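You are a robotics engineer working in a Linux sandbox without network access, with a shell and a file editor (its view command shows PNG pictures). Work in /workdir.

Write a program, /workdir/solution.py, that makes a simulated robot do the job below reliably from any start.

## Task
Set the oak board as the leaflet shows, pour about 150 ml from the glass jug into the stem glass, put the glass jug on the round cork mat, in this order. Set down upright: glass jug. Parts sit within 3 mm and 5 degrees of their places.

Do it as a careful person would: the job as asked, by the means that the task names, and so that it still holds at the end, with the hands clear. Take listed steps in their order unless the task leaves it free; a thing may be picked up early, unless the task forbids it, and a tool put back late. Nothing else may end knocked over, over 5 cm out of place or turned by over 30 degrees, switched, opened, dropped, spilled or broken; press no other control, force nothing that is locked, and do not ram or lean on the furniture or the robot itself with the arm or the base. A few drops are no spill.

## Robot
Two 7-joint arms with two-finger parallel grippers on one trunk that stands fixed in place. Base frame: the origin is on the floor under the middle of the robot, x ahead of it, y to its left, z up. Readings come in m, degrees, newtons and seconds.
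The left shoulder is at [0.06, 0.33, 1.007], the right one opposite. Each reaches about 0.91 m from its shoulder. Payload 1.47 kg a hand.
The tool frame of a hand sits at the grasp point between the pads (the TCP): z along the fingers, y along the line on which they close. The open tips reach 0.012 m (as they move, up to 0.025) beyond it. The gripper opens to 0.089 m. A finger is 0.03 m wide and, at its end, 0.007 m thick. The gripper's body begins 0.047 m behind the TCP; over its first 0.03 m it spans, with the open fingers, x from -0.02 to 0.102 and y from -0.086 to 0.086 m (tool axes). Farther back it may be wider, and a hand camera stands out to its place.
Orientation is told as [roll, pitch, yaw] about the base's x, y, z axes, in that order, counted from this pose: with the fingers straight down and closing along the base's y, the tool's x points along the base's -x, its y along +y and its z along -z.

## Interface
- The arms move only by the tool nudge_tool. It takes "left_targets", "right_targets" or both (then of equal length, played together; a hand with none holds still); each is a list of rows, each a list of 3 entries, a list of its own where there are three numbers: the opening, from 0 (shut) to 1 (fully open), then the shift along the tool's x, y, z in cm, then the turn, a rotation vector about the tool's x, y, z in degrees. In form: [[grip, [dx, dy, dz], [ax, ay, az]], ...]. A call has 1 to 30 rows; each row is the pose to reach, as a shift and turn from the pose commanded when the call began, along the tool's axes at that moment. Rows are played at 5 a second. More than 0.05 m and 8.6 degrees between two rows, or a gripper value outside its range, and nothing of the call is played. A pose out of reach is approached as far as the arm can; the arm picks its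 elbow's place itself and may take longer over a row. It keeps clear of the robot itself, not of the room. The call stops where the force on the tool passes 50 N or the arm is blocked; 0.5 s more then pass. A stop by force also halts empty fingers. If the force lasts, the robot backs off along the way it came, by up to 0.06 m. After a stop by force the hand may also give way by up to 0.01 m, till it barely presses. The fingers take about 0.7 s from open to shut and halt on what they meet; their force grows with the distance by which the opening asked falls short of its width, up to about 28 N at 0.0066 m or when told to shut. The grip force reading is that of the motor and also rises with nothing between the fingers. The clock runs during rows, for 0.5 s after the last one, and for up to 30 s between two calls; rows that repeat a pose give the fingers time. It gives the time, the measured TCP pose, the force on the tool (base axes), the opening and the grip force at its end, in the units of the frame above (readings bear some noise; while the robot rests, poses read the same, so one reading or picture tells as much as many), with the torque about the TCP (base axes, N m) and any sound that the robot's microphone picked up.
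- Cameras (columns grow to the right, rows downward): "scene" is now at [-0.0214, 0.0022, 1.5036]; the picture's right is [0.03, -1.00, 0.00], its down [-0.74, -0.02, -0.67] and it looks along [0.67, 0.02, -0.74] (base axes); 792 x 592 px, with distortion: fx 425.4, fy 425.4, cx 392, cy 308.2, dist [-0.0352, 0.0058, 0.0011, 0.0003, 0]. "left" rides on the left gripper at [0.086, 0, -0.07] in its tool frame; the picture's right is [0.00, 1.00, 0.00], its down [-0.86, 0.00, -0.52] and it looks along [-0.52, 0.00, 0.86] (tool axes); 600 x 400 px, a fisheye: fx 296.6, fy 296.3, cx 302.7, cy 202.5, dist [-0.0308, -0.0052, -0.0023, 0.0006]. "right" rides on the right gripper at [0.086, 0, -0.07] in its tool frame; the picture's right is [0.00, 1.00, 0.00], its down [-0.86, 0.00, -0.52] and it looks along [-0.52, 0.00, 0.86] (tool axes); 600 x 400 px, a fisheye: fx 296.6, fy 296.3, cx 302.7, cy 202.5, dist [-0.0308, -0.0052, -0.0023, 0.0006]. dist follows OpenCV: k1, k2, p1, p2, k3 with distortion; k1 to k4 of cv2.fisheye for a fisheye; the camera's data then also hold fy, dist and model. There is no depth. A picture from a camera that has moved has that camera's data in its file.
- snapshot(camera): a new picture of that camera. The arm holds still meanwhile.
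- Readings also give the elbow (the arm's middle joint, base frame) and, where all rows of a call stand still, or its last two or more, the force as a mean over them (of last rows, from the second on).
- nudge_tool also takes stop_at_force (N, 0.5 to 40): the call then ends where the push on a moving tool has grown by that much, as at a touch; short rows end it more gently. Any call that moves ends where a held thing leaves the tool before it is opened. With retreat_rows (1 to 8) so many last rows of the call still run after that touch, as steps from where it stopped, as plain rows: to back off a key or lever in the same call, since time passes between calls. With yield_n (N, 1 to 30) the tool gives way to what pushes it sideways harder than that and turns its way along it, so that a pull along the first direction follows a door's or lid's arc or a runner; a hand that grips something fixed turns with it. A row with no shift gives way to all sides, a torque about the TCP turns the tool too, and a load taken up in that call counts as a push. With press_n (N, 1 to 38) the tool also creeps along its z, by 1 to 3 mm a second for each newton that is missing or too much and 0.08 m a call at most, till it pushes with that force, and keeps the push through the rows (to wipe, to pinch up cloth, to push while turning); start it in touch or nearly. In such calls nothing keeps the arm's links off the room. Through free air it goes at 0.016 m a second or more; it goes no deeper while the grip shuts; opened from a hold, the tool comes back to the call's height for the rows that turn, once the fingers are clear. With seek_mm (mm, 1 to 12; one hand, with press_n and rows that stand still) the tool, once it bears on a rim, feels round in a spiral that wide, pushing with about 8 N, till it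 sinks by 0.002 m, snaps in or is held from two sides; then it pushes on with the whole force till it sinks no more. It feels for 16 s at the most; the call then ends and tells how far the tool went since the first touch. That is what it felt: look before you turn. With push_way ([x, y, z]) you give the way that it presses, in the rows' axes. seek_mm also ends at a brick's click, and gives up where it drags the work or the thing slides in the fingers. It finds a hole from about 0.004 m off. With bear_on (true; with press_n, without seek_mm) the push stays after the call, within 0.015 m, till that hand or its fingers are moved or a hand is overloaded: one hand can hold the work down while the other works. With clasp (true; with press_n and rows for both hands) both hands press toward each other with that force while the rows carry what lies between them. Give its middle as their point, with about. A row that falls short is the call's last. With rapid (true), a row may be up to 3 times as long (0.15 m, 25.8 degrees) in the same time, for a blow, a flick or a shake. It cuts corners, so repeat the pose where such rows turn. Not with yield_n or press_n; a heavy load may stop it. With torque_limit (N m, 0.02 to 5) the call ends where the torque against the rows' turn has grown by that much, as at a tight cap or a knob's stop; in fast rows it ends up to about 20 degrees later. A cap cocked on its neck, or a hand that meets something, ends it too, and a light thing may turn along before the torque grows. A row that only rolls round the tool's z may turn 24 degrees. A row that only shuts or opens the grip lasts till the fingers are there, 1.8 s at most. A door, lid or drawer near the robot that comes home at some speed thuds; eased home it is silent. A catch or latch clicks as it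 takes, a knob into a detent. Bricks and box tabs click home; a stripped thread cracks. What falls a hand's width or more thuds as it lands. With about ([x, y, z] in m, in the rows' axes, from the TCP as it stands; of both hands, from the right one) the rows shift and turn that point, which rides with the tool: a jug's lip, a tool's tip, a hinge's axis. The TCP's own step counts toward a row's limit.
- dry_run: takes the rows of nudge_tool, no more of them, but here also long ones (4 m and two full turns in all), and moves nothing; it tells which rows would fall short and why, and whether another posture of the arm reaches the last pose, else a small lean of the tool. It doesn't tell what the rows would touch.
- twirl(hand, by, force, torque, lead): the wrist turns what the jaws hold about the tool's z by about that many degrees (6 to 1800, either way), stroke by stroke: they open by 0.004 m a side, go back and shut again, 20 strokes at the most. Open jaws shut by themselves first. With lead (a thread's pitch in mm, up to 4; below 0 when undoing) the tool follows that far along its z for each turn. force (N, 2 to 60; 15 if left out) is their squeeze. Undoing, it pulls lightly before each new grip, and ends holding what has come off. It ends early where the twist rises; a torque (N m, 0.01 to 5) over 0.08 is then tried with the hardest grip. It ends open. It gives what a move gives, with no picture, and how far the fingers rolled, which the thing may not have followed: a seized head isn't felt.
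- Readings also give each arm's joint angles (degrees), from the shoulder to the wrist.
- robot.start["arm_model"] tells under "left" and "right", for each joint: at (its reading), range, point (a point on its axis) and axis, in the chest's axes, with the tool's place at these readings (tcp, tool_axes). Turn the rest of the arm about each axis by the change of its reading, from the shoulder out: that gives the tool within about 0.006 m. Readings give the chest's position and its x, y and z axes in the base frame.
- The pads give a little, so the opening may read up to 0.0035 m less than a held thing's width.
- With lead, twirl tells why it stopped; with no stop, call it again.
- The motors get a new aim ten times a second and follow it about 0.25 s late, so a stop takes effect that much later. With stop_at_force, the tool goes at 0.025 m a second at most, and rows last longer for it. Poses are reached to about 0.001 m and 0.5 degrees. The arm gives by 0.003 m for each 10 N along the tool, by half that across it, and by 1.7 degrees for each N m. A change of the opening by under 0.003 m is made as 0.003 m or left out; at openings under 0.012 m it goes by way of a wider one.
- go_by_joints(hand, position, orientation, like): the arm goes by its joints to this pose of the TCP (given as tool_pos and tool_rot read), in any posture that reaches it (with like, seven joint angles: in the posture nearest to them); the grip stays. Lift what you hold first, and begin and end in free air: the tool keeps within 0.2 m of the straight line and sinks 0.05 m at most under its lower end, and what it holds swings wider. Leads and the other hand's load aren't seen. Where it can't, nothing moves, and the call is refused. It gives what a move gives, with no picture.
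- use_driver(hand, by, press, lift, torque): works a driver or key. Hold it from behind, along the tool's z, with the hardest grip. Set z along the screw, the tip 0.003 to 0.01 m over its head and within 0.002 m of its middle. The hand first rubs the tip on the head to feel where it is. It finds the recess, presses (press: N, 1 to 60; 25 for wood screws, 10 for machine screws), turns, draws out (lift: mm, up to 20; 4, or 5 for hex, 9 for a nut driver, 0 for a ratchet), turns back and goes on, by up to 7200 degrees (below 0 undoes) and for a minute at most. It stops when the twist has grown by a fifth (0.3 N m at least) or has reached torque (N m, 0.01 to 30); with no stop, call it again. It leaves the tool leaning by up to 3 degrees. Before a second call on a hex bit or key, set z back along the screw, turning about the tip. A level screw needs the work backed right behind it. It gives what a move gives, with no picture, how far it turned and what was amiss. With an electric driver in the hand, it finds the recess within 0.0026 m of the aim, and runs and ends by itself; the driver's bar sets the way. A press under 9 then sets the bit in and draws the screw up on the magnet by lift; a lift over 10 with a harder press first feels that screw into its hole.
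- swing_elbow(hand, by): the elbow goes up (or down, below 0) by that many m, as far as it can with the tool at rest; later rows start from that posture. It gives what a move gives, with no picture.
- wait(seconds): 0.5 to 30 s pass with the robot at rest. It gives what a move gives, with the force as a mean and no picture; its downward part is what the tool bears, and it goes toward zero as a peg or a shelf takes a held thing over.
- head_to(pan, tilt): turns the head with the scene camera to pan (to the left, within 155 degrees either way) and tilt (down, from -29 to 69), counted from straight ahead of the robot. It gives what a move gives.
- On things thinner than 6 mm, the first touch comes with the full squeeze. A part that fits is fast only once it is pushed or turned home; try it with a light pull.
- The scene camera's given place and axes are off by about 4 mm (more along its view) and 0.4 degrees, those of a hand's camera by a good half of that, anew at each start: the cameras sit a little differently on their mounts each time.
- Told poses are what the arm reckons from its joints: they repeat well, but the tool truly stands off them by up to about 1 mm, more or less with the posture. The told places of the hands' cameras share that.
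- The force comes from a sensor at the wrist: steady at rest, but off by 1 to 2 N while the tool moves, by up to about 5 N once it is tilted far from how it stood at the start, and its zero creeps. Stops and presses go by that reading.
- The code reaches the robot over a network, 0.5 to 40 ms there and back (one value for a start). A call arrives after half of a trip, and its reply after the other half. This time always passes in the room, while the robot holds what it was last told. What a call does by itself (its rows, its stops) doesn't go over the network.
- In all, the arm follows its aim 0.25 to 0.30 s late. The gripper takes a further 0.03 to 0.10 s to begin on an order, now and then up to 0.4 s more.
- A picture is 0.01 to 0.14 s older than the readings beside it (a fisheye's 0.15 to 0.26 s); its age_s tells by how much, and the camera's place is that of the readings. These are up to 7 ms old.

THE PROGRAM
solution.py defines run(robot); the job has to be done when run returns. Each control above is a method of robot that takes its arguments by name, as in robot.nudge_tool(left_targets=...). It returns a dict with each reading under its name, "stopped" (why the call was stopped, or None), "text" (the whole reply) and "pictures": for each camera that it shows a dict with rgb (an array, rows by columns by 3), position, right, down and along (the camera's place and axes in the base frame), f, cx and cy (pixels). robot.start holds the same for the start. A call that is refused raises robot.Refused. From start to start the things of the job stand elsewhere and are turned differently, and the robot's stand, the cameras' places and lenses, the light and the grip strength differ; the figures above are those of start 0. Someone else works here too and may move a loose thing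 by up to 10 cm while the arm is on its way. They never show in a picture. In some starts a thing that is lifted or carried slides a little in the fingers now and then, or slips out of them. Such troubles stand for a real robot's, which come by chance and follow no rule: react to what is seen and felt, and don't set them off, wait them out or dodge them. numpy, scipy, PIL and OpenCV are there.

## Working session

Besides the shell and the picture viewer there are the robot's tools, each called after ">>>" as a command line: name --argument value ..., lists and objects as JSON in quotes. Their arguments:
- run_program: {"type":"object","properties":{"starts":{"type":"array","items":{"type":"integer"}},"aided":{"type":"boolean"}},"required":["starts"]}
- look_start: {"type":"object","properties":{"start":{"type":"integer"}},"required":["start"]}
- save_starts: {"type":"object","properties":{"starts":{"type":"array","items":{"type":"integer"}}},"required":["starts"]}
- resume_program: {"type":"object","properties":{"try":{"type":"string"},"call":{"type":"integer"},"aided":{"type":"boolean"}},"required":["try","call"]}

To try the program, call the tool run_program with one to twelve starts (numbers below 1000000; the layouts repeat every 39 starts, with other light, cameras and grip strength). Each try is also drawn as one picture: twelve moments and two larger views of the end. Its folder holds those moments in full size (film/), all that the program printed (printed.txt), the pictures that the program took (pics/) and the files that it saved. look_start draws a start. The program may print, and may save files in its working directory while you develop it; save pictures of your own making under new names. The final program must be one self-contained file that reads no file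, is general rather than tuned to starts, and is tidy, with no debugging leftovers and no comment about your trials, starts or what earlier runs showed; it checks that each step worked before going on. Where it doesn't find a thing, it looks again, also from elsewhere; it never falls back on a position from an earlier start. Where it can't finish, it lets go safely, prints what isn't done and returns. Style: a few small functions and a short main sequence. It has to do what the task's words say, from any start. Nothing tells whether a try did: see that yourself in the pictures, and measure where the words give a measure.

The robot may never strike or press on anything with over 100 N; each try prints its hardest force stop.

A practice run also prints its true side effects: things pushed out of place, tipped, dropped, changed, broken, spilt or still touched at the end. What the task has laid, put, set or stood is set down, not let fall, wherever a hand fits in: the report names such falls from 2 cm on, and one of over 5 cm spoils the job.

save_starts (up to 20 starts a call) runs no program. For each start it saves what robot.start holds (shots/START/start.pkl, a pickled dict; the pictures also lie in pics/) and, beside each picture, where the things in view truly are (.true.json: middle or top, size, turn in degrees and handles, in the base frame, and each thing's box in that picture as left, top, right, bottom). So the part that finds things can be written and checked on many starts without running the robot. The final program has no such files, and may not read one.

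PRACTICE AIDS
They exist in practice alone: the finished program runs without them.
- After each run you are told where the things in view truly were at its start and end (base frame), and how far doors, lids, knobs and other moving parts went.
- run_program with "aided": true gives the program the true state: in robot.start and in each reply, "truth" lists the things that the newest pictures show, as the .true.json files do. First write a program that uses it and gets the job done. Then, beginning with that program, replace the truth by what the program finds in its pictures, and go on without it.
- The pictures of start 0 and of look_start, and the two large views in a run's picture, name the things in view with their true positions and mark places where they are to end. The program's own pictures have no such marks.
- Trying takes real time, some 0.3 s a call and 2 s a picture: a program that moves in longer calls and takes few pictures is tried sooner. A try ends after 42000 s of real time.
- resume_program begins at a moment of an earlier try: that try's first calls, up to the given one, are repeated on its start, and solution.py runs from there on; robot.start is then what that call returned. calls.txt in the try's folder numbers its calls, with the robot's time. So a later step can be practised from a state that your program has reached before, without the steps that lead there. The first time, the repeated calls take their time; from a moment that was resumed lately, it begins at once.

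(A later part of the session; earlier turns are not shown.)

View /workdir/v/a.png

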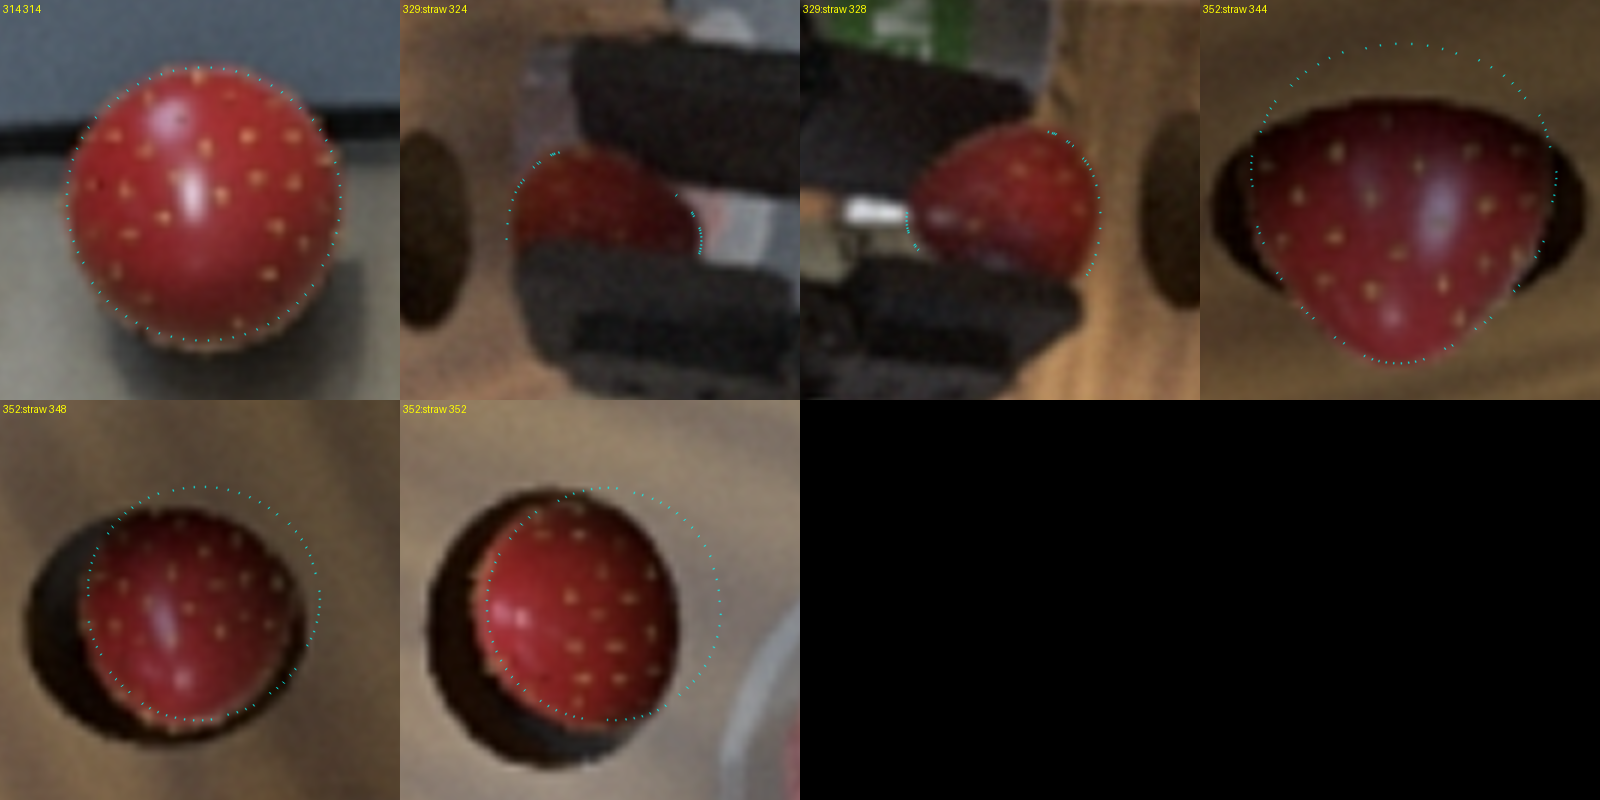

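```bash
cd /workdir && wc -l src/*.py
```

```text
  113 src/10_geometry.py
  126 src/20_vision.py
  111 src/22_shapes.py
  102 src/30_arm.py
  170 src/35_motion.py
  249 src/38_things.py
  182 src/40_table.py
  113 src/50_plan.py
  171 src/60_job.py
 1337 total
```

```bash
cd /workdir && cat src/10_geometry.py src/20_vision.py
```

```text
"""Set the smoothie board as its leaflet shows, pour 150 ml, put the jug on the cork mat.

Lengths are in metres. A pose is a 4 x 4 matrix in the base frame; most helpers take stacks of them.
"""
from collections import namedtuple
from copy import deepcopy
from functools import partial
from itertools import product

import cv2
import numpy as np
from numpy.linalg import inv, norm
from scipy.optimize import least_squares
from scipy.spatial import cKDTree
from scipy.spatial.transform import Rotation


class Trouble(Exception):
    """A step did not work; the message tells what was seen or felt."""


# ---------------------------------------------------------------- geometry

def pose(rotvec=(0, 0, 0), place=(0, 0, 0)):
    rotvec, place = np.broadcast_arrays(np.asarray(rotvec, float), np.asarray(place, float))
    out = np.zeros(place.shape[:-1] + (4, 4))
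    out[..., :3, :3] = Rotation.from_rotvec(rotvec.reshape(-1, 3).copy()).as_matrix().reshape(place.shape + (3,))
    out[..., :3, 3], out[..., 3, 3] = place, 1
    return out


def shift(x=0.0, y=0.0, z=0.0):
    return pose(place=np.stack(np.broadcast_arrays(x, y, z), -1))


def turn(axis, degrees):
    return pose(np.radians(degrees)[..., None] * np.eye(3)["xyz".index(axis)])


def rotvec_of(poses):
    return Rotation.from_matrix(poses[..., :3, :3].reshape(-1, 3, 3)).as_rotvec().reshape(poses.shape[:-2] + (3,))


def carry(poses, points):
    """Points given in the frames of poses, told in the outer frame."""
    return points @ np.swapaxes(poses[..., :3, :3], -1, -2) + poses[..., None, :3, 3]


def unit(v):
    return v / (norm(v, axis=-1, keepdims=True) + 1e-12)


def grid(*ranges):
    return [g.ravel() for g in np.meshgrid(*ranges, indexing="ij")]


def apart(a, b):
    """Distance and angle (degrees) between poses."""
    return norm(a[..., :3, 3] - b[..., :3, 3], axis=-1), np.degrees(norm(rotvec_of(inv(a) @ b), axis=-1))


def tilt_of(poses):
    return np.degrees(np.arccos(np.clip(poses[..., 2, 2], -1, 1)))


def upright(placed):
    """The pose, set straight by the least turn."""
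    return pose(np.radians(tilt_of(placed)) * unit(np.cross(placed[:3, 2], (0, 0, 1))), placed[:3, 3]) @ pose(rotvec_of(placed))


def steps(corners, length=0.02, angle=6.0):
    """Poses along straight legs through the corners, without the first corner."""
    out = []
    for a, b in zip(corners, corners[1:]):
        far, wide = apart(a, b)
        count = int(max(np.max(far) / length, np.max(wide) / angle)) + 1
        twist, way = rotvec_of(inv(a) @ b), b[..., :3, 3] - a[..., :3, 3]
        out += [pose(place=way * t) @ a @ pose(twist * t) for t in np.arange(1, count + 1) / count]
    return np.array(out)


def hand_turn(heading, pitch, flip=0):
    """Fingers toward the heading and pitched down; the camera is on top, or below with flip 180."""
    return turn("z", heading) @ turn("y", np.add(pitch, 90)) @ turn("z", np.add(flip, 180))


Solid = namedtuple("Solid", "pose half")


def distance(solid, points):
    """Signed distance to a box (three half sizes), a cylinder (radius, half height) or a ball (radius)."""
    local = (points - solid.pose[:3, 3]) @ solid.pose[:3, :3]
    folded = 4 - len(solid.half)
    local = np.concatenate([norm(local[..., :folded], axis=-1, keepdims=True), local[..., folded:]], -1)
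    out = np.abs(local) - solid.half
    return norm(np.maximum(out, 0), axis=-1) + np.minimum(out.max(-1), 0)


def clearance(solids, balls, enough=0.05):
    """Least gap between the solids and each set of balls (x, y, z, radius), counted up to enough."""
    flat = balls.reshape(-1, 4)
    gap = np.full(len(flat), enough)
    for solid in solids:
        offset = flat[:, :3] - solid.pose[:3, 3]
        near = np.einsum("ij,ij->i", offset, offset) < (norm(solid.half) + flat[:, 3] + enough) ** 2
        gap[near] = np.minimum(gap[near], distance(solid, flat[near, :3]) - flat[near, 3])
    return gap.reshape(balls.shape[:-1]).min(-1)


def carry_balls(poses, balls):
    centres = carry(poses, balls[:, :3])
    return np.concatenate([centres, np.broadcast_to(balls[:, 3:], centres.shape[:-1] + (1,))], -1)


# ---------------------------------------------------------------- seeing

NARROW, WIDE = (5, 3, 2, 1.2, 1.2), (10, 7, 5, 3, 2, 1.2, 1.2)  # pixels searched round an outline, round by round


class View:
    """A picture with its camera, and a mask of where it is free of the robot's own parts."""

    def __init__(self, picture):
        axes = np.column_stack([picture["right"], picture["down"], picture["along"]])
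        self.pose = pose(Rotation.from_matrix(axes).as_rotvec(), picture["position"])
        self.focal, self.centre = np.array([picture["f"], picture["fy"]]), np.array([picture["cx"], picture["cy"]])
        self.bend, self.fisheye = picture["dist"], picture["model"] == "fisheye"
        self.rgb = cv2.GaussianBlur(picture["rgb"].astype(np.float32), (0, 0), 0.6)
        self.soft = np.log(cv2.GaussianBlur(self.rgb, (0, 0), 1.2) + 20)
        self.free = cv2.erode(np.float32(cv2.blur(self.rgb, (5, 5)).max(-1) > 6), np.ones((9, 9)))
        self.free[-32:] = 0

    def pixels(self, local):
        """Pixels of points given in the camera's frame."""
        x, y, z = np.moveaxis(local, -1, 0)
        k = self.bend
        if self.fisheye:
            radius = np.hypot(x, y) + 1e-12
            angle = np.minimum(np.arctan2(radius, z), 1.5)
            scale = angle * np.polyval([k[3], k[2], k[1], k[0], 1], angle ** 2) / radius
            return np.stack([x * scale, y * scale], -1) * self.focal + self.centre
        x, y = x / np.maximum(z, 0.02), y / np.maximum(z, 0.02)
        square = x * x + y * y
        scale = np.polyval([k[4], k[1], k[0], 1], square) + 2 * k[2] * y + 2 * k[3] * x
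        return np.stack([x * scale + k[3] * square, y * scale + k[2] * square], -1) * self.focal + self.centre

    def project(self, points):
        return self.pixels((points - self.pose[:3, 3]) @ self.pose[:3, :3])

    def hide(self, balls):
        """Mask the hull of the balls."""
        around = unit(np.column_stack(grid(*[(-1, 0, 1)] * 3)))
        local = carry(inv(self.pose), (balls[:, None, :3] + (balls[:, None, 3:] + 0.001) * around).reshape(-1, 3))
        if local[:, 2].min() > 0.02 and (self.fisheye or unit(local)[:, 2].min() > 0.4):
            cv2.fillConvexPoly(self.free, cv2.convexHull(np.int32(self.pixels(local))), 0)


def sample(image, pixels):
    flat = pixels.reshape(-1, 2).astype(np.float32)
    padded = np.resize(flat, (len(flat) // 1024 + 1, 1024, 2))
    values = cv2.remap(image, padded, None, cv2.INTER_LINEAR).reshape((-1,) + image.shape[2:])
    return values[:len(flat)].reshape(pixels.shape[:-1] + image.shape[2:])


def edge_strength(view, pixels, normals, contrasts, offsets):
    """How strong an edge of the expected contrast (zero: any) is at offsets along each normal."""
    along = normals[..., ::-1] * (1, -1)
    spots = pixels[..., None, :] + offsets[:, None] * normals[..., None, :]
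    inner, outer = (sum(sample(view.rgb, spots + (side * normals + t * along)[..., None, :]) for t in (-1.2, 0, 1.2))
                    for side in (-0.8, 0.8))
    step = 2 * (inner - outer) / (inner + outer + 120)
    signed = np.maximum(0, np.sum(step * unit(contrasts)[..., None, :], -1))
    sharp = np.where(contrasts.any(-1)[..., None], signed, norm(step, axis=-1))
    return sharp * (inner + outer + 120).mean(-1) / (inner + outer + 120).mean((-1, -2))[..., None]


def trace(view, shape, placed):
    """A shape's outline, placed in the camera's frame: points, pixels, outward normals and contrasts."""
    points, tangents, contrasts = shape.outline(inv(placed)[:3, 3])
    pixels = view.pixels(carry(placed, points))
    normals = unit(view.pixels(carry(placed, points + 1e-4 * tangents)) - pixels)[:, ::-1] * (-1, 1)
    seen = sample(view.free, pixels) > 0.99
    return points[seen], pixels[seen], normals[seen], contrasts[seen]


def align(sights, place, spread, spans=NARROW):
    """Fit parameters so that shapes lie on the edges in their views.

    sights are pairs of a view and a shape, place(x, view, shape) gives a shape's pose in the camera's
    frame, spread tells how far each parameter may be off. Gives x and the share of outline that was found.
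    """
    spread = np.asarray(spread, float)
    x, share = np.zeros(len(spread)), 0.0
    for span in spans:
        offsets = np.arange(-2 * span, 2 * span + 0.01, 0.1 if span < 2 else 0.5)
        rows, misses, weights = [], [], []
        for view, shape in sights:
            points, pixels, normals, contrasts = trace(view, shape, place(x * spread, view, shape))
            strength = edge_strength(view, pixels, normals, contrasts, offsets)
            peak = (strength >= np.roll(strength, 1, 1)) & (strength > np.roll(strength, -1, 1))
            peak[:, [0, -1]] = False
            worth = peak * strength ** 2 / (strength ** 2 + shape.faint ** 2)
            best = np.argmax(worth * strength ** 0.5 * np.exp(-0.5 * (offsets / span) ** 2), 1)
            moved = np.array([place((x + 0.01 * e) * spread, view, shape) for e in np.eye(len(x))])
            rows.append(100 * np.sum((view.pixels(carry(moved, points)) - pixels) * normals, -1).T)
            misses.append(offsets[best])
            weights.append(worth[np.arange(len(best)), best])
        rows, misses, weights = map(np.concatenate, (rows, misses, weights))
        step = np.zeros(len(x))
        for slack in (span, span / 2, span / 3, span / 3):
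            trust = weights / (1 + ((misses - rows @ step) / slack) ** 2) ** 2
            step = np.linalg.solve(rows.T * trust @ rows + np.eye(len(x)), rows.T * trust @ misses - x)
        x = x + step
        share = np.sum(weights * (np.abs(misses - rows @ step) < 0.9)) / (len(weights) + 5)
    return x * spread, share


def nudge_of(x):
    """The small motion with shift x[:3] and turn x[3:] (degrees)."""
    return pose(np.radians(x[..., 3:6]), x[..., :3])


def likeness(shape, views, poses, count=None):
    """For each pose, how well the colours inside the shape stand out from those beside it (at most 1)."""
    inside, outside, contrasts = (part[:count] for part in shape.probes)
    total, seen = 0.0, 0.5
    for view in views:
        faced = shape.facing(poses, view.pose[:3, 3])
        a, b = (view.project(carry(faced, points)) for points in (inside, outside))
        free = sample(view.free, a) * sample(view.free, b) > 0.99
        step = np.sum((sample(view.soft, a) - sample(view.soft, b)) * contrasts, -1)
        total, seen = total + np.mean(free * np.clip(step, -1, 1), -1), seen + free.mean(-1)
    return total / seen


def sharpness(shape, views, placed):
    """How much edge lies right under the outline of a shape."""
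    strength = np.concatenate([edge_strength(view, *trace(view, shape, inv(view.pose) @ placed)[1:], np.zeros(1)) for view in views])
    return np.sum(strength / (strength + shape.faint)) / (len(strength) + 5)
```

```bash
cd /workdir && cat src/22_shapes.py src/30_arm.py src/35_motion.py
```

```text
# ---------------------------------------------------------------- shapes
# A contrast weighs the step in log red, green and blue from beside a thing to inside it; a clear step makes 1.

ANY, DARKER, PALER, GREYER = (0, 0, 0), (-0.9, -0.9, -0.9), (0, 0.5, 3), (-3, 0, 2)
REDDER, GREENER, WARMER, GLASSY = np.array([2.2, -2.2, 0]), (-3.5, 3.5, 0), (7, 0, -7), (-10, 0, 14)


def circle(radius, z=0.0, centre=(0, 0)):
    """Points and tangents of a level circle, counter-clockwise as seen from above."""
    a = np.linspace(0, 2 * np.pi, int(1500 * radius) + 8, endpoint=False)
    return (np.column_stack([centre[0] + radius * np.cos(a), centre[1] + radius * np.sin(a), z + 0 * a]),
            np.column_stack([-np.sin(a), np.cos(a), 0 * a]))


def line(a, b, count=8):
    t = (np.arange(count)[:, None] + 0.5) / count
    return a + t * np.subtract(b, a), np.tile(unit(np.subtract(b, a)), (count, 1))


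def polyline(corners, step):
    return [np.vstack(part) for part in zip(*(line(a, b, int(norm(b - a) / step)) for a, b in zip(corners, corners[1:])))]


def oblong(frame, width, depth):
    corners = np.array([(-1, 1, 0), (-1, -1, 0), (1, -1, 0), (1, 1, 0), (-1, 1, 0)]) * (width / 2, depth / 2, 0)
    return polyline(carry(frame, corners), (width + depth) / 48)


def mixed(parts, count):
    """So many rows of the parts, in an order that is well spread from the first row on."""
    rows = np.int32((0.3 + 0.618 * np.arange(count)) % 1 * len(parts[0]))
    return [part[rows] for part in parts]


class Drawing:
    """A shape whose outline is the same from everywhere: strokes of (points, tangents, contrast)."""

    def __init__(self, strokes, faint=0.08):
        self.faint = faint
        self.parts = [np.concatenate([np.broadcast_to(s[i], s[0].shape) for s in strokes]) for i in range(3)]
        points, tangents, contrasts = mixed(self.parts, 80)
        beside = 0.007 * unit(np.cross(tangents, (0, 0, 1)))
        self.probes = points - beside, points + beside, contrasts

    def facing(self, poses, eye):
        return poses

    def outline(self, eye):
        return self.parts


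OPEN, LINE, CAP, RIM = range(4)


class Lathe:
    """A shape turned about z, from bands of (profile as (z, radius) in mm, contrast, lower end, upper end).
    An end is OPEN (not seen), a LINE on the near side, a solid CAP, or a glass RIM that is seen all round."""

    def __init__(self, bands, faint=0.08, step=0.002):
        self.faint, sides, rings = faint, [], []
        for profile, contrast, *ends in bands:
            z, radius = np.transpose(profile) / 1000
            for i, way, end in zip((0, -1), (-1, 1), ends):
                points, tangents = circle(radius[i], z[i])
                rings.append(np.column_stack([points, tangents, np.tile([way, end, *contrast], (len(points), 1))]))
            run = np.r_[0, np.cumsum(np.hypot(np.diff(z), np.diff(radius)))]
            at = np.arange(0.001, run[-1], step) + [[0], [-0.001], [0.001]]
            z, radius = np.interp(at, run, z), np.interp(at, run, radius)
            slope = (radius[2] - radius[1]) / (z[2] - z[1])
            sides.append(np.column_stack([z[0], radius[0], slope, np.tile(contrast, (len(slope), 1))]))
        self.sides, self.rings = np.vstack(sides), np.vstack(rings)
        rows = np.repeat(mixed([self.sides[self.sides[:, 3:].any(1)]], 34)[0], 2, 0)
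        z, radius, a = rows[:, 0], rows[:, 1], np.radians(np.resize([70, -70, 25, -25], len(rows)))
        inner, outer = 0.92 * radius - 0.002, np.sign(a) * (radius + 0.007)
        self.probes = np.column_stack([inner * np.cos(a), inner * np.sin(a), z]), np.column_stack([0 * z, outer, z]), rows[:, 3:]

    def facing(self, poses, eye):
        """The poses, spun so that their x points toward the eye."""
        toward = np.einsum("...ij,...i->...j", poses[..., :3, :2], eye - poses[..., :3, 3])
        return poses @ turn("z", np.degrees(np.arctan2(toward[..., 1], toward[..., 0])))

    def outline(self, eye):
        z, radius, slope = self.sides[:, :3].T
        cosine = (radius + slope * (eye[2] - z)) / (np.hypot(*eye[:2]) + 1e-9)
        shown = np.abs(cosine) < 1
        strokes = []
        for side in (1, -1):
            a = np.arctan2(eye[1], eye[0]) + side * np.arccos(cosine[shown])
            points = np.column_stack([radius[shown] * np.cos(a), radius[shown] * np.sin(a), z[shown]])
            outward = np.column_stack([np.cos(a), np.sin(a), -slope[shown]])
            strokes.append((points, unit(np.cross(eye - points, outward)), self.sides[shown, 3:]))
        points, tangents, (way, end) = self.rings[:, :3], self.rings[:, 3:6], self.rings[:, 6:8].T
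        sight = unit(eye - points)
        near, bare = np.sum(sight[:, :2] * unit(points[:, :2]), 1), (end == CAP) & (way * sight[:, 2] > 0)
        contrasts = self.rings[:, 8:] * np.where((end == RIM) | bare & (near > 0), 0, -way * np.sign(near))[:, None]
        shown = (end == RIM) | bare | (end != OPEN) & (near > 0.1)
        strokes.append((points[shown], tangents[shown], contrasts[shown]))
        return [np.concatenate(part) for part in zip(*strokes)]


class Lump(Lathe):
    """A convex turned shape of one colour: only its silhouette shows."""

    def outline(self, eye):
        sight = unit(eye - (0, 0, self.sides[:, 0].mean()))
        outward = unit(circle(0.04)[0]) @ np.linalg.svd(sight[None])[2][[1, 2, 0]]
        z, radius = self.sides[np.argmax(self.sides[:, :2] @ [outward[:, 2], norm(outward[:, :2], axis=1)], 0), :2].T
        points = np.column_stack([radius[:, None] * unit(outward[:, :2]), z])
        return points, np.cross(sight, outward), np.tile(self.sides[0, 3:], (len(z), 1))

# ---------------------------------------------------------------- the arms

FULL_OPENING = 0.089
ROOM = 0.025
LENS = shift(0.086, 0, -0.07) @ turn("y", -31.13) @ turn("z", 90)
EASY_JOINTS = np.radians([[-70, 110], [-60, 95], [-50, 50], [25, 160], [-130, 130], [-80, 165], [0, 0]])
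TRUNK = [Solid(shift(-0.1, 0, 1.1), (0.09, 0.5)), Solid(shift(-0.04, 0, 1.5), (0.1, 0.08)),
         Solid(shift(0.06, 0.33, 0.9), (0.085, 0.18)), Solid(shift(0.06, -0.33, 0.9), (0.085, 0.18))]


def tip_reach(opening):
    """How far the fingertips stand beyond the TCP; they swing on links 55 mm long."""
    return np.sqrt(0.055 ** 2 - (opening / 2 - 0.009) ** 2) - 0.03


def hand_balls(opening):
    """Balls that fill the fingers, their links, the body, the camera and the flange, in the tool frame."""
    y, z = opening / 2, tip_reach(opening)
    half = [(x, y + r, z - back, r) for back, r in ((0.003, 0.0035), (0.014, 0.0055), (0.025, 0.006), (0.036, 0.006))
            for x in (r - 0.016, 0, 0.016 - r)]
    half += [(0, y + 0.016, z - 0.052, 0.017), (0, 0.8 * y + 0.037, z - 0.072, 0.017), (0, y / 2 + 0.045, -0.08, 0.016),
             (0, 0.028, -0.069, 0.026), (0, 0.025, -0.1, 0.032)]
    middle = [(0, 0, -0.069, 0.026), (0.09, 0, -0.086, 0.026), (0.055, 0, -0.105, 0.016), (-0.04, 0, -0.098, 0.028),
              (0, 0, -0.14, 0.05), (0, 0, -0.2, 0.05), (0, 0, -0.25, 0.055)]
    return np.vstack([half, np.multiply(half, (1, -1, 1, 1)), middle])


class Chain:
    """Kinematics of one arm, for stacks of joint angles (radians)."""

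    def __init__(self, start, side):
        model = start["arm_model"][side]
        self.chest = pose(Rotation.from_matrix(np.transpose(start["chest axes"])).as_rotvec(), start["chest position"])
        self.zero, self.limits = np.radians(model["at"]), np.radians(model["range"])
        self.points, self.axes = np.array(model["point"]), unit(np.array(model["axis"]))
        self.tool = pose(Rotation.from_matrix(np.transpose(model["tool_axes"])).as_rotvec(), model["tcp"])
        self.samples = np.random.default_rng(0).uniform(*EASY_JOINTS.T, (40000, 7))
        self.index = cKDTree(self.key(self.forward(self.samples)[0]))

    @staticmethod
    def key(tools):
        return np.concatenate([tools[..., :3, 3] - 0.25 * tools[..., :3, 2], 0.2 * tools[..., :3, 2]], -1)

    def forward(self, q):
        """The tool's pose, and each joint's point and axis."""
        rot, origin = np.broadcast_to(self.chest[:3, :3], q.shape[:-1] + (3, 3)), self.chest[:3, 3]
        points, axes = [], []
        for j, (point, axis) in enumerate(zip(self.points, self.axes)):
            points.append(rot @ point + origin)
            axes.append(rot @ axis)
            angle, cross = (q[..., j] - self.zero[j])[..., None, None], np.cross(np.eye(3), axis)
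            rot = rot @ (np.eye(3) + np.sin(angle) * cross + (1 - np.cos(angle)) * (cross @ cross))
            origin = points[-1] - rot @ point
        frame = pose(place=origin)
        frame[..., :3, :3] = rot
        return frame @ self.tool, np.stack(points, -2), np.stack(axes, -2)

    def solve(self, q, goals, rounds=2):
        """The least change of q that reaches the goals, as the controller picks it, and whether it does."""
        for left in range(rounds, -1, -1):
            tools, points, axes = self.forward(q)
            miss = np.concatenate([goals[..., :3, 3] - tools[..., :3, 3], 0.3 * rotvec_of(goals @ inv(tools))], -1)
            if not left:
                return q, norm(miss, axis=-1) < 0.001
            rows = np.concatenate([np.cross(axes, tools[..., None, :3, 3] - points), 0.3 * axes], -1)
            step = (rows @ np.linalg.solve(np.swapaxes(rows, -1, -2) @ rows + 2e-5 * np.eye(6), miss[..., None]))[..., 0]
            q = q + step / np.maximum(1, np.abs(step).max(-1, keepdims=True) / 0.5)

    def postures(self, goals, count=10):
        """Several postures for each goal, and which of them reach it."""
        q = self.samples[self.index.query(self.key(goals), count)[1]]
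        tools, _, axes = self.forward(q)
        goals = goals[..., None, :, :]
        q[..., 6] = np.sum(rotvec_of(goals @ inv(tools)) * axes[..., 6, :], -1)
        q, reached = self.solve(q, goals, 7)
        return (q + np.pi) % (2 * np.pi) - np.pi, reached

    def follow(self, q, path):
        """The postures along a path of tool poses, and whether all of it is reached without a lurch."""
        trail, good = [q], True
        for goal in path:
            q, reached = self.solve(q, goal)
            good = good & reached & (np.abs(q - trail[-1]).max(-1) < 0.35)
            trail.append(q)
        return np.array(trail), good

    def strain(self, q):
        """How awkward a posture is: near a joint's end, stretched, or with the elbow swung far over."""
        room = np.degrees(np.minimum(q - self.limits[:, 0], self.limits[:, 1] - q).min(-1))
        room = np.minimum(room, np.degrees(q[..., 3]) - 24)
        return np.where(room < 4, np.inf, (np.maximum(0, 25 - room) / 18) ** 2 + 0.2 * q[..., 2] ** 2 + 0.05 * q[..., 4] ** 2)

    def balls(self, q):
        """Balls that fill the upper arm (the first two), the forearm and the wrist."""
        _, points, axes = self.forward(q)
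        shoulder, elbow, wrist = points[..., 1, :], points[..., 3, :], points[..., 5, :]
        bend = wrist + axes[..., 4, :] * 0.7 * np.sum((elbow - wrist) * axes[..., 4, :], -1, keepdims=True)
        centres = [(shoulder + points[..., 2, :]) / 2, elbow, bend, (2 * bend + wrist) / 3, (bend + 2 * wrist) / 3, wrist]
        radii = np.broadcast_to([[0.09], [0.095], [0.07], [0.06], [0.075], [0.075]], q.shape[:-1] + (6, 1))
        return np.concatenate([np.stack(centres, -2), radii], -1)



def finger_outline():
    """Edges of the open fingers that stand against the background in the hand's own picture."""
    edges = np.array([[(15, 50.9, 10.5), (15, 47.4, 10.5)], [(11, 44.4, 10.35), (-11, 44.4, 10.35)],
                      [(-15, 44.75, 8), (-15, 44.75, -22)], [(15, 52.1, 0), (15, 52.1, 10)],
                      [(15, 53.05, -22), (15, 53.05, -7)]])
    return Drawing([(*line(a / 1000, b / 1000, int(norm(b - a))), DARKER)
                    for a, b in [*edges, *edges[:, ::-1] * (1, -1, 1)]], faint=0.2)


class Arm:
    """One arm with its gripper and its camera."""

    def __init__(self, robot, side):
        self.robot, self.side, self.chain = robot, side, Chain(robot.start, side)
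        self.outward, self.dice = 1 if side == "left" else -1, np.random.default_rng(0)
        self.opening, self.held, self.hold = FULL_OPENING, None, None
        self.read(robot.start)
        sight = View(robot.start["pictures"][side]), finger_outline()
        error, _ = align([sight], lambda x, *_: inv(LENS @ nudge_of(x)), [0.002] * 3 + [0.2] * 3, WIDE)
        self.lens = LENS @ nudge_of(error)

    def read(self, reply):
        turned = Rotation.from_euler("xyz", reply[f"{self.side}_tool_rot"], degrees=True)
        self.tool = pose(turned.as_rotvec(), reply[f"{self.side}_tool_pos"]) @ turn("y", 180)
        self.q, self.width = np.radians(reply[f"{self.side}_joint angles"]), reply[f"{self.side}_width"]
        self.squeeze, stopped = reply[f"{self.side}_finger_force"], reply.get("stopped")
        if self.held and ("left the tool" in (stopped or "") or self.width < 0.003):
            lost, self.held = self.held, None
            lost.pose = self.tool @ self.hold
            raise Trouble(f"the {lost.name} slipped out of the hand")
        return stopped

    def wait(self, seconds=0.5):
        self.read(self.robot.wait(seconds=seconds))

    def play(self, path, **options):
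        """Run through the poses, five a second. Tells why it stopped, if it did."""
        for first in range(0, len(path), 30):
            rows = [[min(self.opening / FULL_OPENING, 1), list(100 * step[:3, 3]), list(np.degrees(rotvec_of(step)))]
                    for step in inv(self.tool) @ path[first:first + 30]]
            stopped = self.read(self.robot.nudge_tool(**{f"{self.side}_targets": rows}, **options))
            if stopped or apart(self.tool, path[:first + 30][-1])[0] > 0.008:
                return stopped or "out of reach"

    def move(self, *corners, length=0.02, angle=6.0, **options):
        """Go in straight legs through free air and come to rest."""
        stopped = self.play([*steps([self.tool, *corners], length, angle), corners[-1], corners[-1]], **options)
        far, wide = apart(self.tool, corners[-1])
        if stopped or far > 0.005 or wide > 3:
            raise Trouble(f"the {self.side} hand fell {1000 * far:.0f} mm and {wide:.0f} degrees short ({stopped})")

    def grip(self, opening):
        self.opening = opening
        self.play([self.tool] * 3)

    def close_on(self, thing, width):
        """Grip a thing; a soft one step by step, until the fingers just feel it."""
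        for opening in thing.squeezes:
            self.grip(opening)
            if self.squeeze > 0.8 and abs(self.width - width) < 0.002 + width / 10:
                self.held, self.hold = thing, inv(self.tool) @ thing.pose
                return
            self.grip(width + 0.006)
        raise Trouble(f"the fingers did not find the {thing.name}")

    def steer(self, foot, length=0.002, **options):
        """Shift the held thing so that its foot comes to that point. Gives how far above that it ends."""
        goal = pose(place=foot - (self.tool @ self.hold)[:3, 3]) @ self.tool
        self.play(steps([self.tool, goal], length), **options)
        self.wait()
        return (self.tool @ self.hold)[2, 3] - foot[2]

    def load(self):
        return carry_balls(self.hold, self.held.balls()) if self.held else np.zeros((0, 4))

    def balls(self, q, hand=None):
        hand = np.vstack([hand_balls(self.width), self.load()]) if hand is None else hand
        return np.concatenate([self.chain.balls(q), carry_balls(self.chain.forward(q)[0], hand)], -2)

    def solids(self):
        hand = hand_balls(self.width)
        rough = np.vstack([(0, 0, 0, 0.02 + self.width / 2), hand[hand[:, 3] > 0.01] + (0, 0, 0, 0.008), self.load()])
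        return [Solid(pose(place=ball[:3]), ball[3:]) for ball in self.balls(self.q, rough)]

    def gap(self, q, solids, hand=None):
        balls = self.balls(q, hand)
        return np.minimum(clearance(solids, balls), clearance(TRUNK, balls[..., 2:, :]))

    def leg_gap(self, a, b, solids):
        """The least gap on joint moves from a to b; negative where the tool strays further than the robot lets it."""
        share = np.linspace(0, 1, 28)[:, None, None]
        trail = a + (b - a) * share
        places = self.chain.forward(trail)[0][..., :3, 3]
        stray = norm(places - places[0] - (places[-1] - places[0]) * share, axis=-1).max(0)
        sink = places[[0, -1], :, 2].min(0) - places[..., 2].min(0)
        return np.where((stray < 0.18) & (sink < 0.04), self.gap(trail, solids).min(0), -1)

    def route(self, q, solids):
        """Postures that lead to q by joint moves well clear of the solids, or None."""
        margin = min(ROOM, *self.gap(np.array([self.q, q]), solids) - 0.003)
        if self.leg_gap(self.q, q[None], solids)[0] > margin:
            return [q]
        for spread in (0.15, 0.25, 0.35, 0.5, 0.7, 0.7):
            vias = (self.q + q) / 2 + self.dice.normal(0, spread, (100, 7))
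            vias = vias[np.isfinite(self.chain.strain(vias))]
            gaps = np.minimum(self.leg_gap(self.q, vias, solids), self.leg_gap(vias, q, solids))
            if np.any(gaps > margin):
                return [vias[np.argmin(np.where(gaps > margin, norm(vias - self.q, axis=1) + norm(vias - q, axis=1), np.inf))], q]

    def swing(self, q, splits=3):
        """One joint move; what the robot refuses as a whole is asked for in halves."""
        goal = self.chain.forward(q)[0]
        angles = Rotation.from_rotvec(rotvec_of(goal @ turn("y", 180))).as_euler("xyz", degrees=True)
        try:
            stopped = self.read(self.robot.go_by_joints(hand=self.side, position=list(goal[:3, 3]),
                                                        orientation=list(angles), like=list(np.degrees(q))))
        except self.robot.Refused as refusal:
            stopped = self.swing((self.q + q) / 2, splits - 1) or self.swing(q, splits - 1) if splits else refusal
        if stopped:
            raise Trouble(f"the {self.side} arm did not get there ({stopped})")

    def jump(self, postures, solids):
        """Go to the first of the postures to which there is a free way."""
        route = next(filter(None, (self.route(q, solids) for q in postures)), None)
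        if route is None:
            raise Trouble(f"no free way for the {self.side} arm")
        for q in route:
            self.swing(q)
        self.wait()

    def reach(self, goals, solids, cost=0.0):
        """Go to whichever of the goals comes easiest."""
        q, reached = self.chain.postures(goals, 4)
        cost = np.reshape(cost, (-1, 1)) + self.chain.strain(q) + 0.4 * np.abs(q - self.q).max(-1)
        able = reached & np.isfinite(cost)
        able[able] = self.gap(q[able], solids) > ROOM + 0.005
        ranked = q[able][np.argsort(cost[able])]
        self.jump([ranked[i] for i in (0, 3, 8, 20, 50, 120, 300) if i < len(ranked)], solids)

    def rest(self, solids):
        goals = shift(0.45, 0.5 * self.outward, 1.1) @ hand_turn(np.arange(0, 360, 45), 90)
        if not self.held and apart(self.tool, goals[0])[0] > 0.02:
            self.reach(goals, solids)

    def mask(self, view):
        balls = np.vstack([carry_balls(self.tool, hand_balls(self.width)), self.chain.balls(self.q)])
        for part in np.split(balls, [12, 14, 17, 29, 31, *range(34, len(balls))]):
            view.hide(part)

    def look(self):
        view = View(self.robot.snapshot(camera=self.side)["pictures"][self.side])
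        view.pose = self.tool @ self.lens
        self.mask(view)
        return view

    def peek(self, spot, reach, elevation, solids, earlier=()):
        """A picture of the spot from about that distance and elevation, with little in the way,
        and across the lines of the earlier views."""
        heading, higher, further, roll = grid(np.arange(-120, 121, 15), (0, 12, 24), (1, 1.35), (0, 90, 180, 270))
        cameras = pose(place=spot) @ hand_turn(heading, elevation + higher, roll) @ shift(z=-reach * further)
        sights = cameras[:, :3, 2]
        lines = np.insert(spot - sights[:, None] * np.arange(0.02, 0.2, 0.015)[:, None], 3, 0.02, 2)
        hidden = clearance([solid for solid in solids if distance(solid, spot) > 0 and solid.pose[2, 3] > TABLE + 0.015], lines[:, :, None]) < 0
        alike = sum(np.abs(sights @ unit(spot - view.pose[:3, 3])) ** 3 for view in earlier)
        tools = cameras @ turn("x", -6) @ inv(LENS)
        low = tools[:, 2, 3] < 2 * spot[2] - TABLE + 0.02
        self.reach(tools, solids, higher / 20 + 2 * further + 0.6 * hidden.sum(1) + 4 * alike + low + self.dice.uniform(0, 0.5, len(low)))
        return self.look()
```

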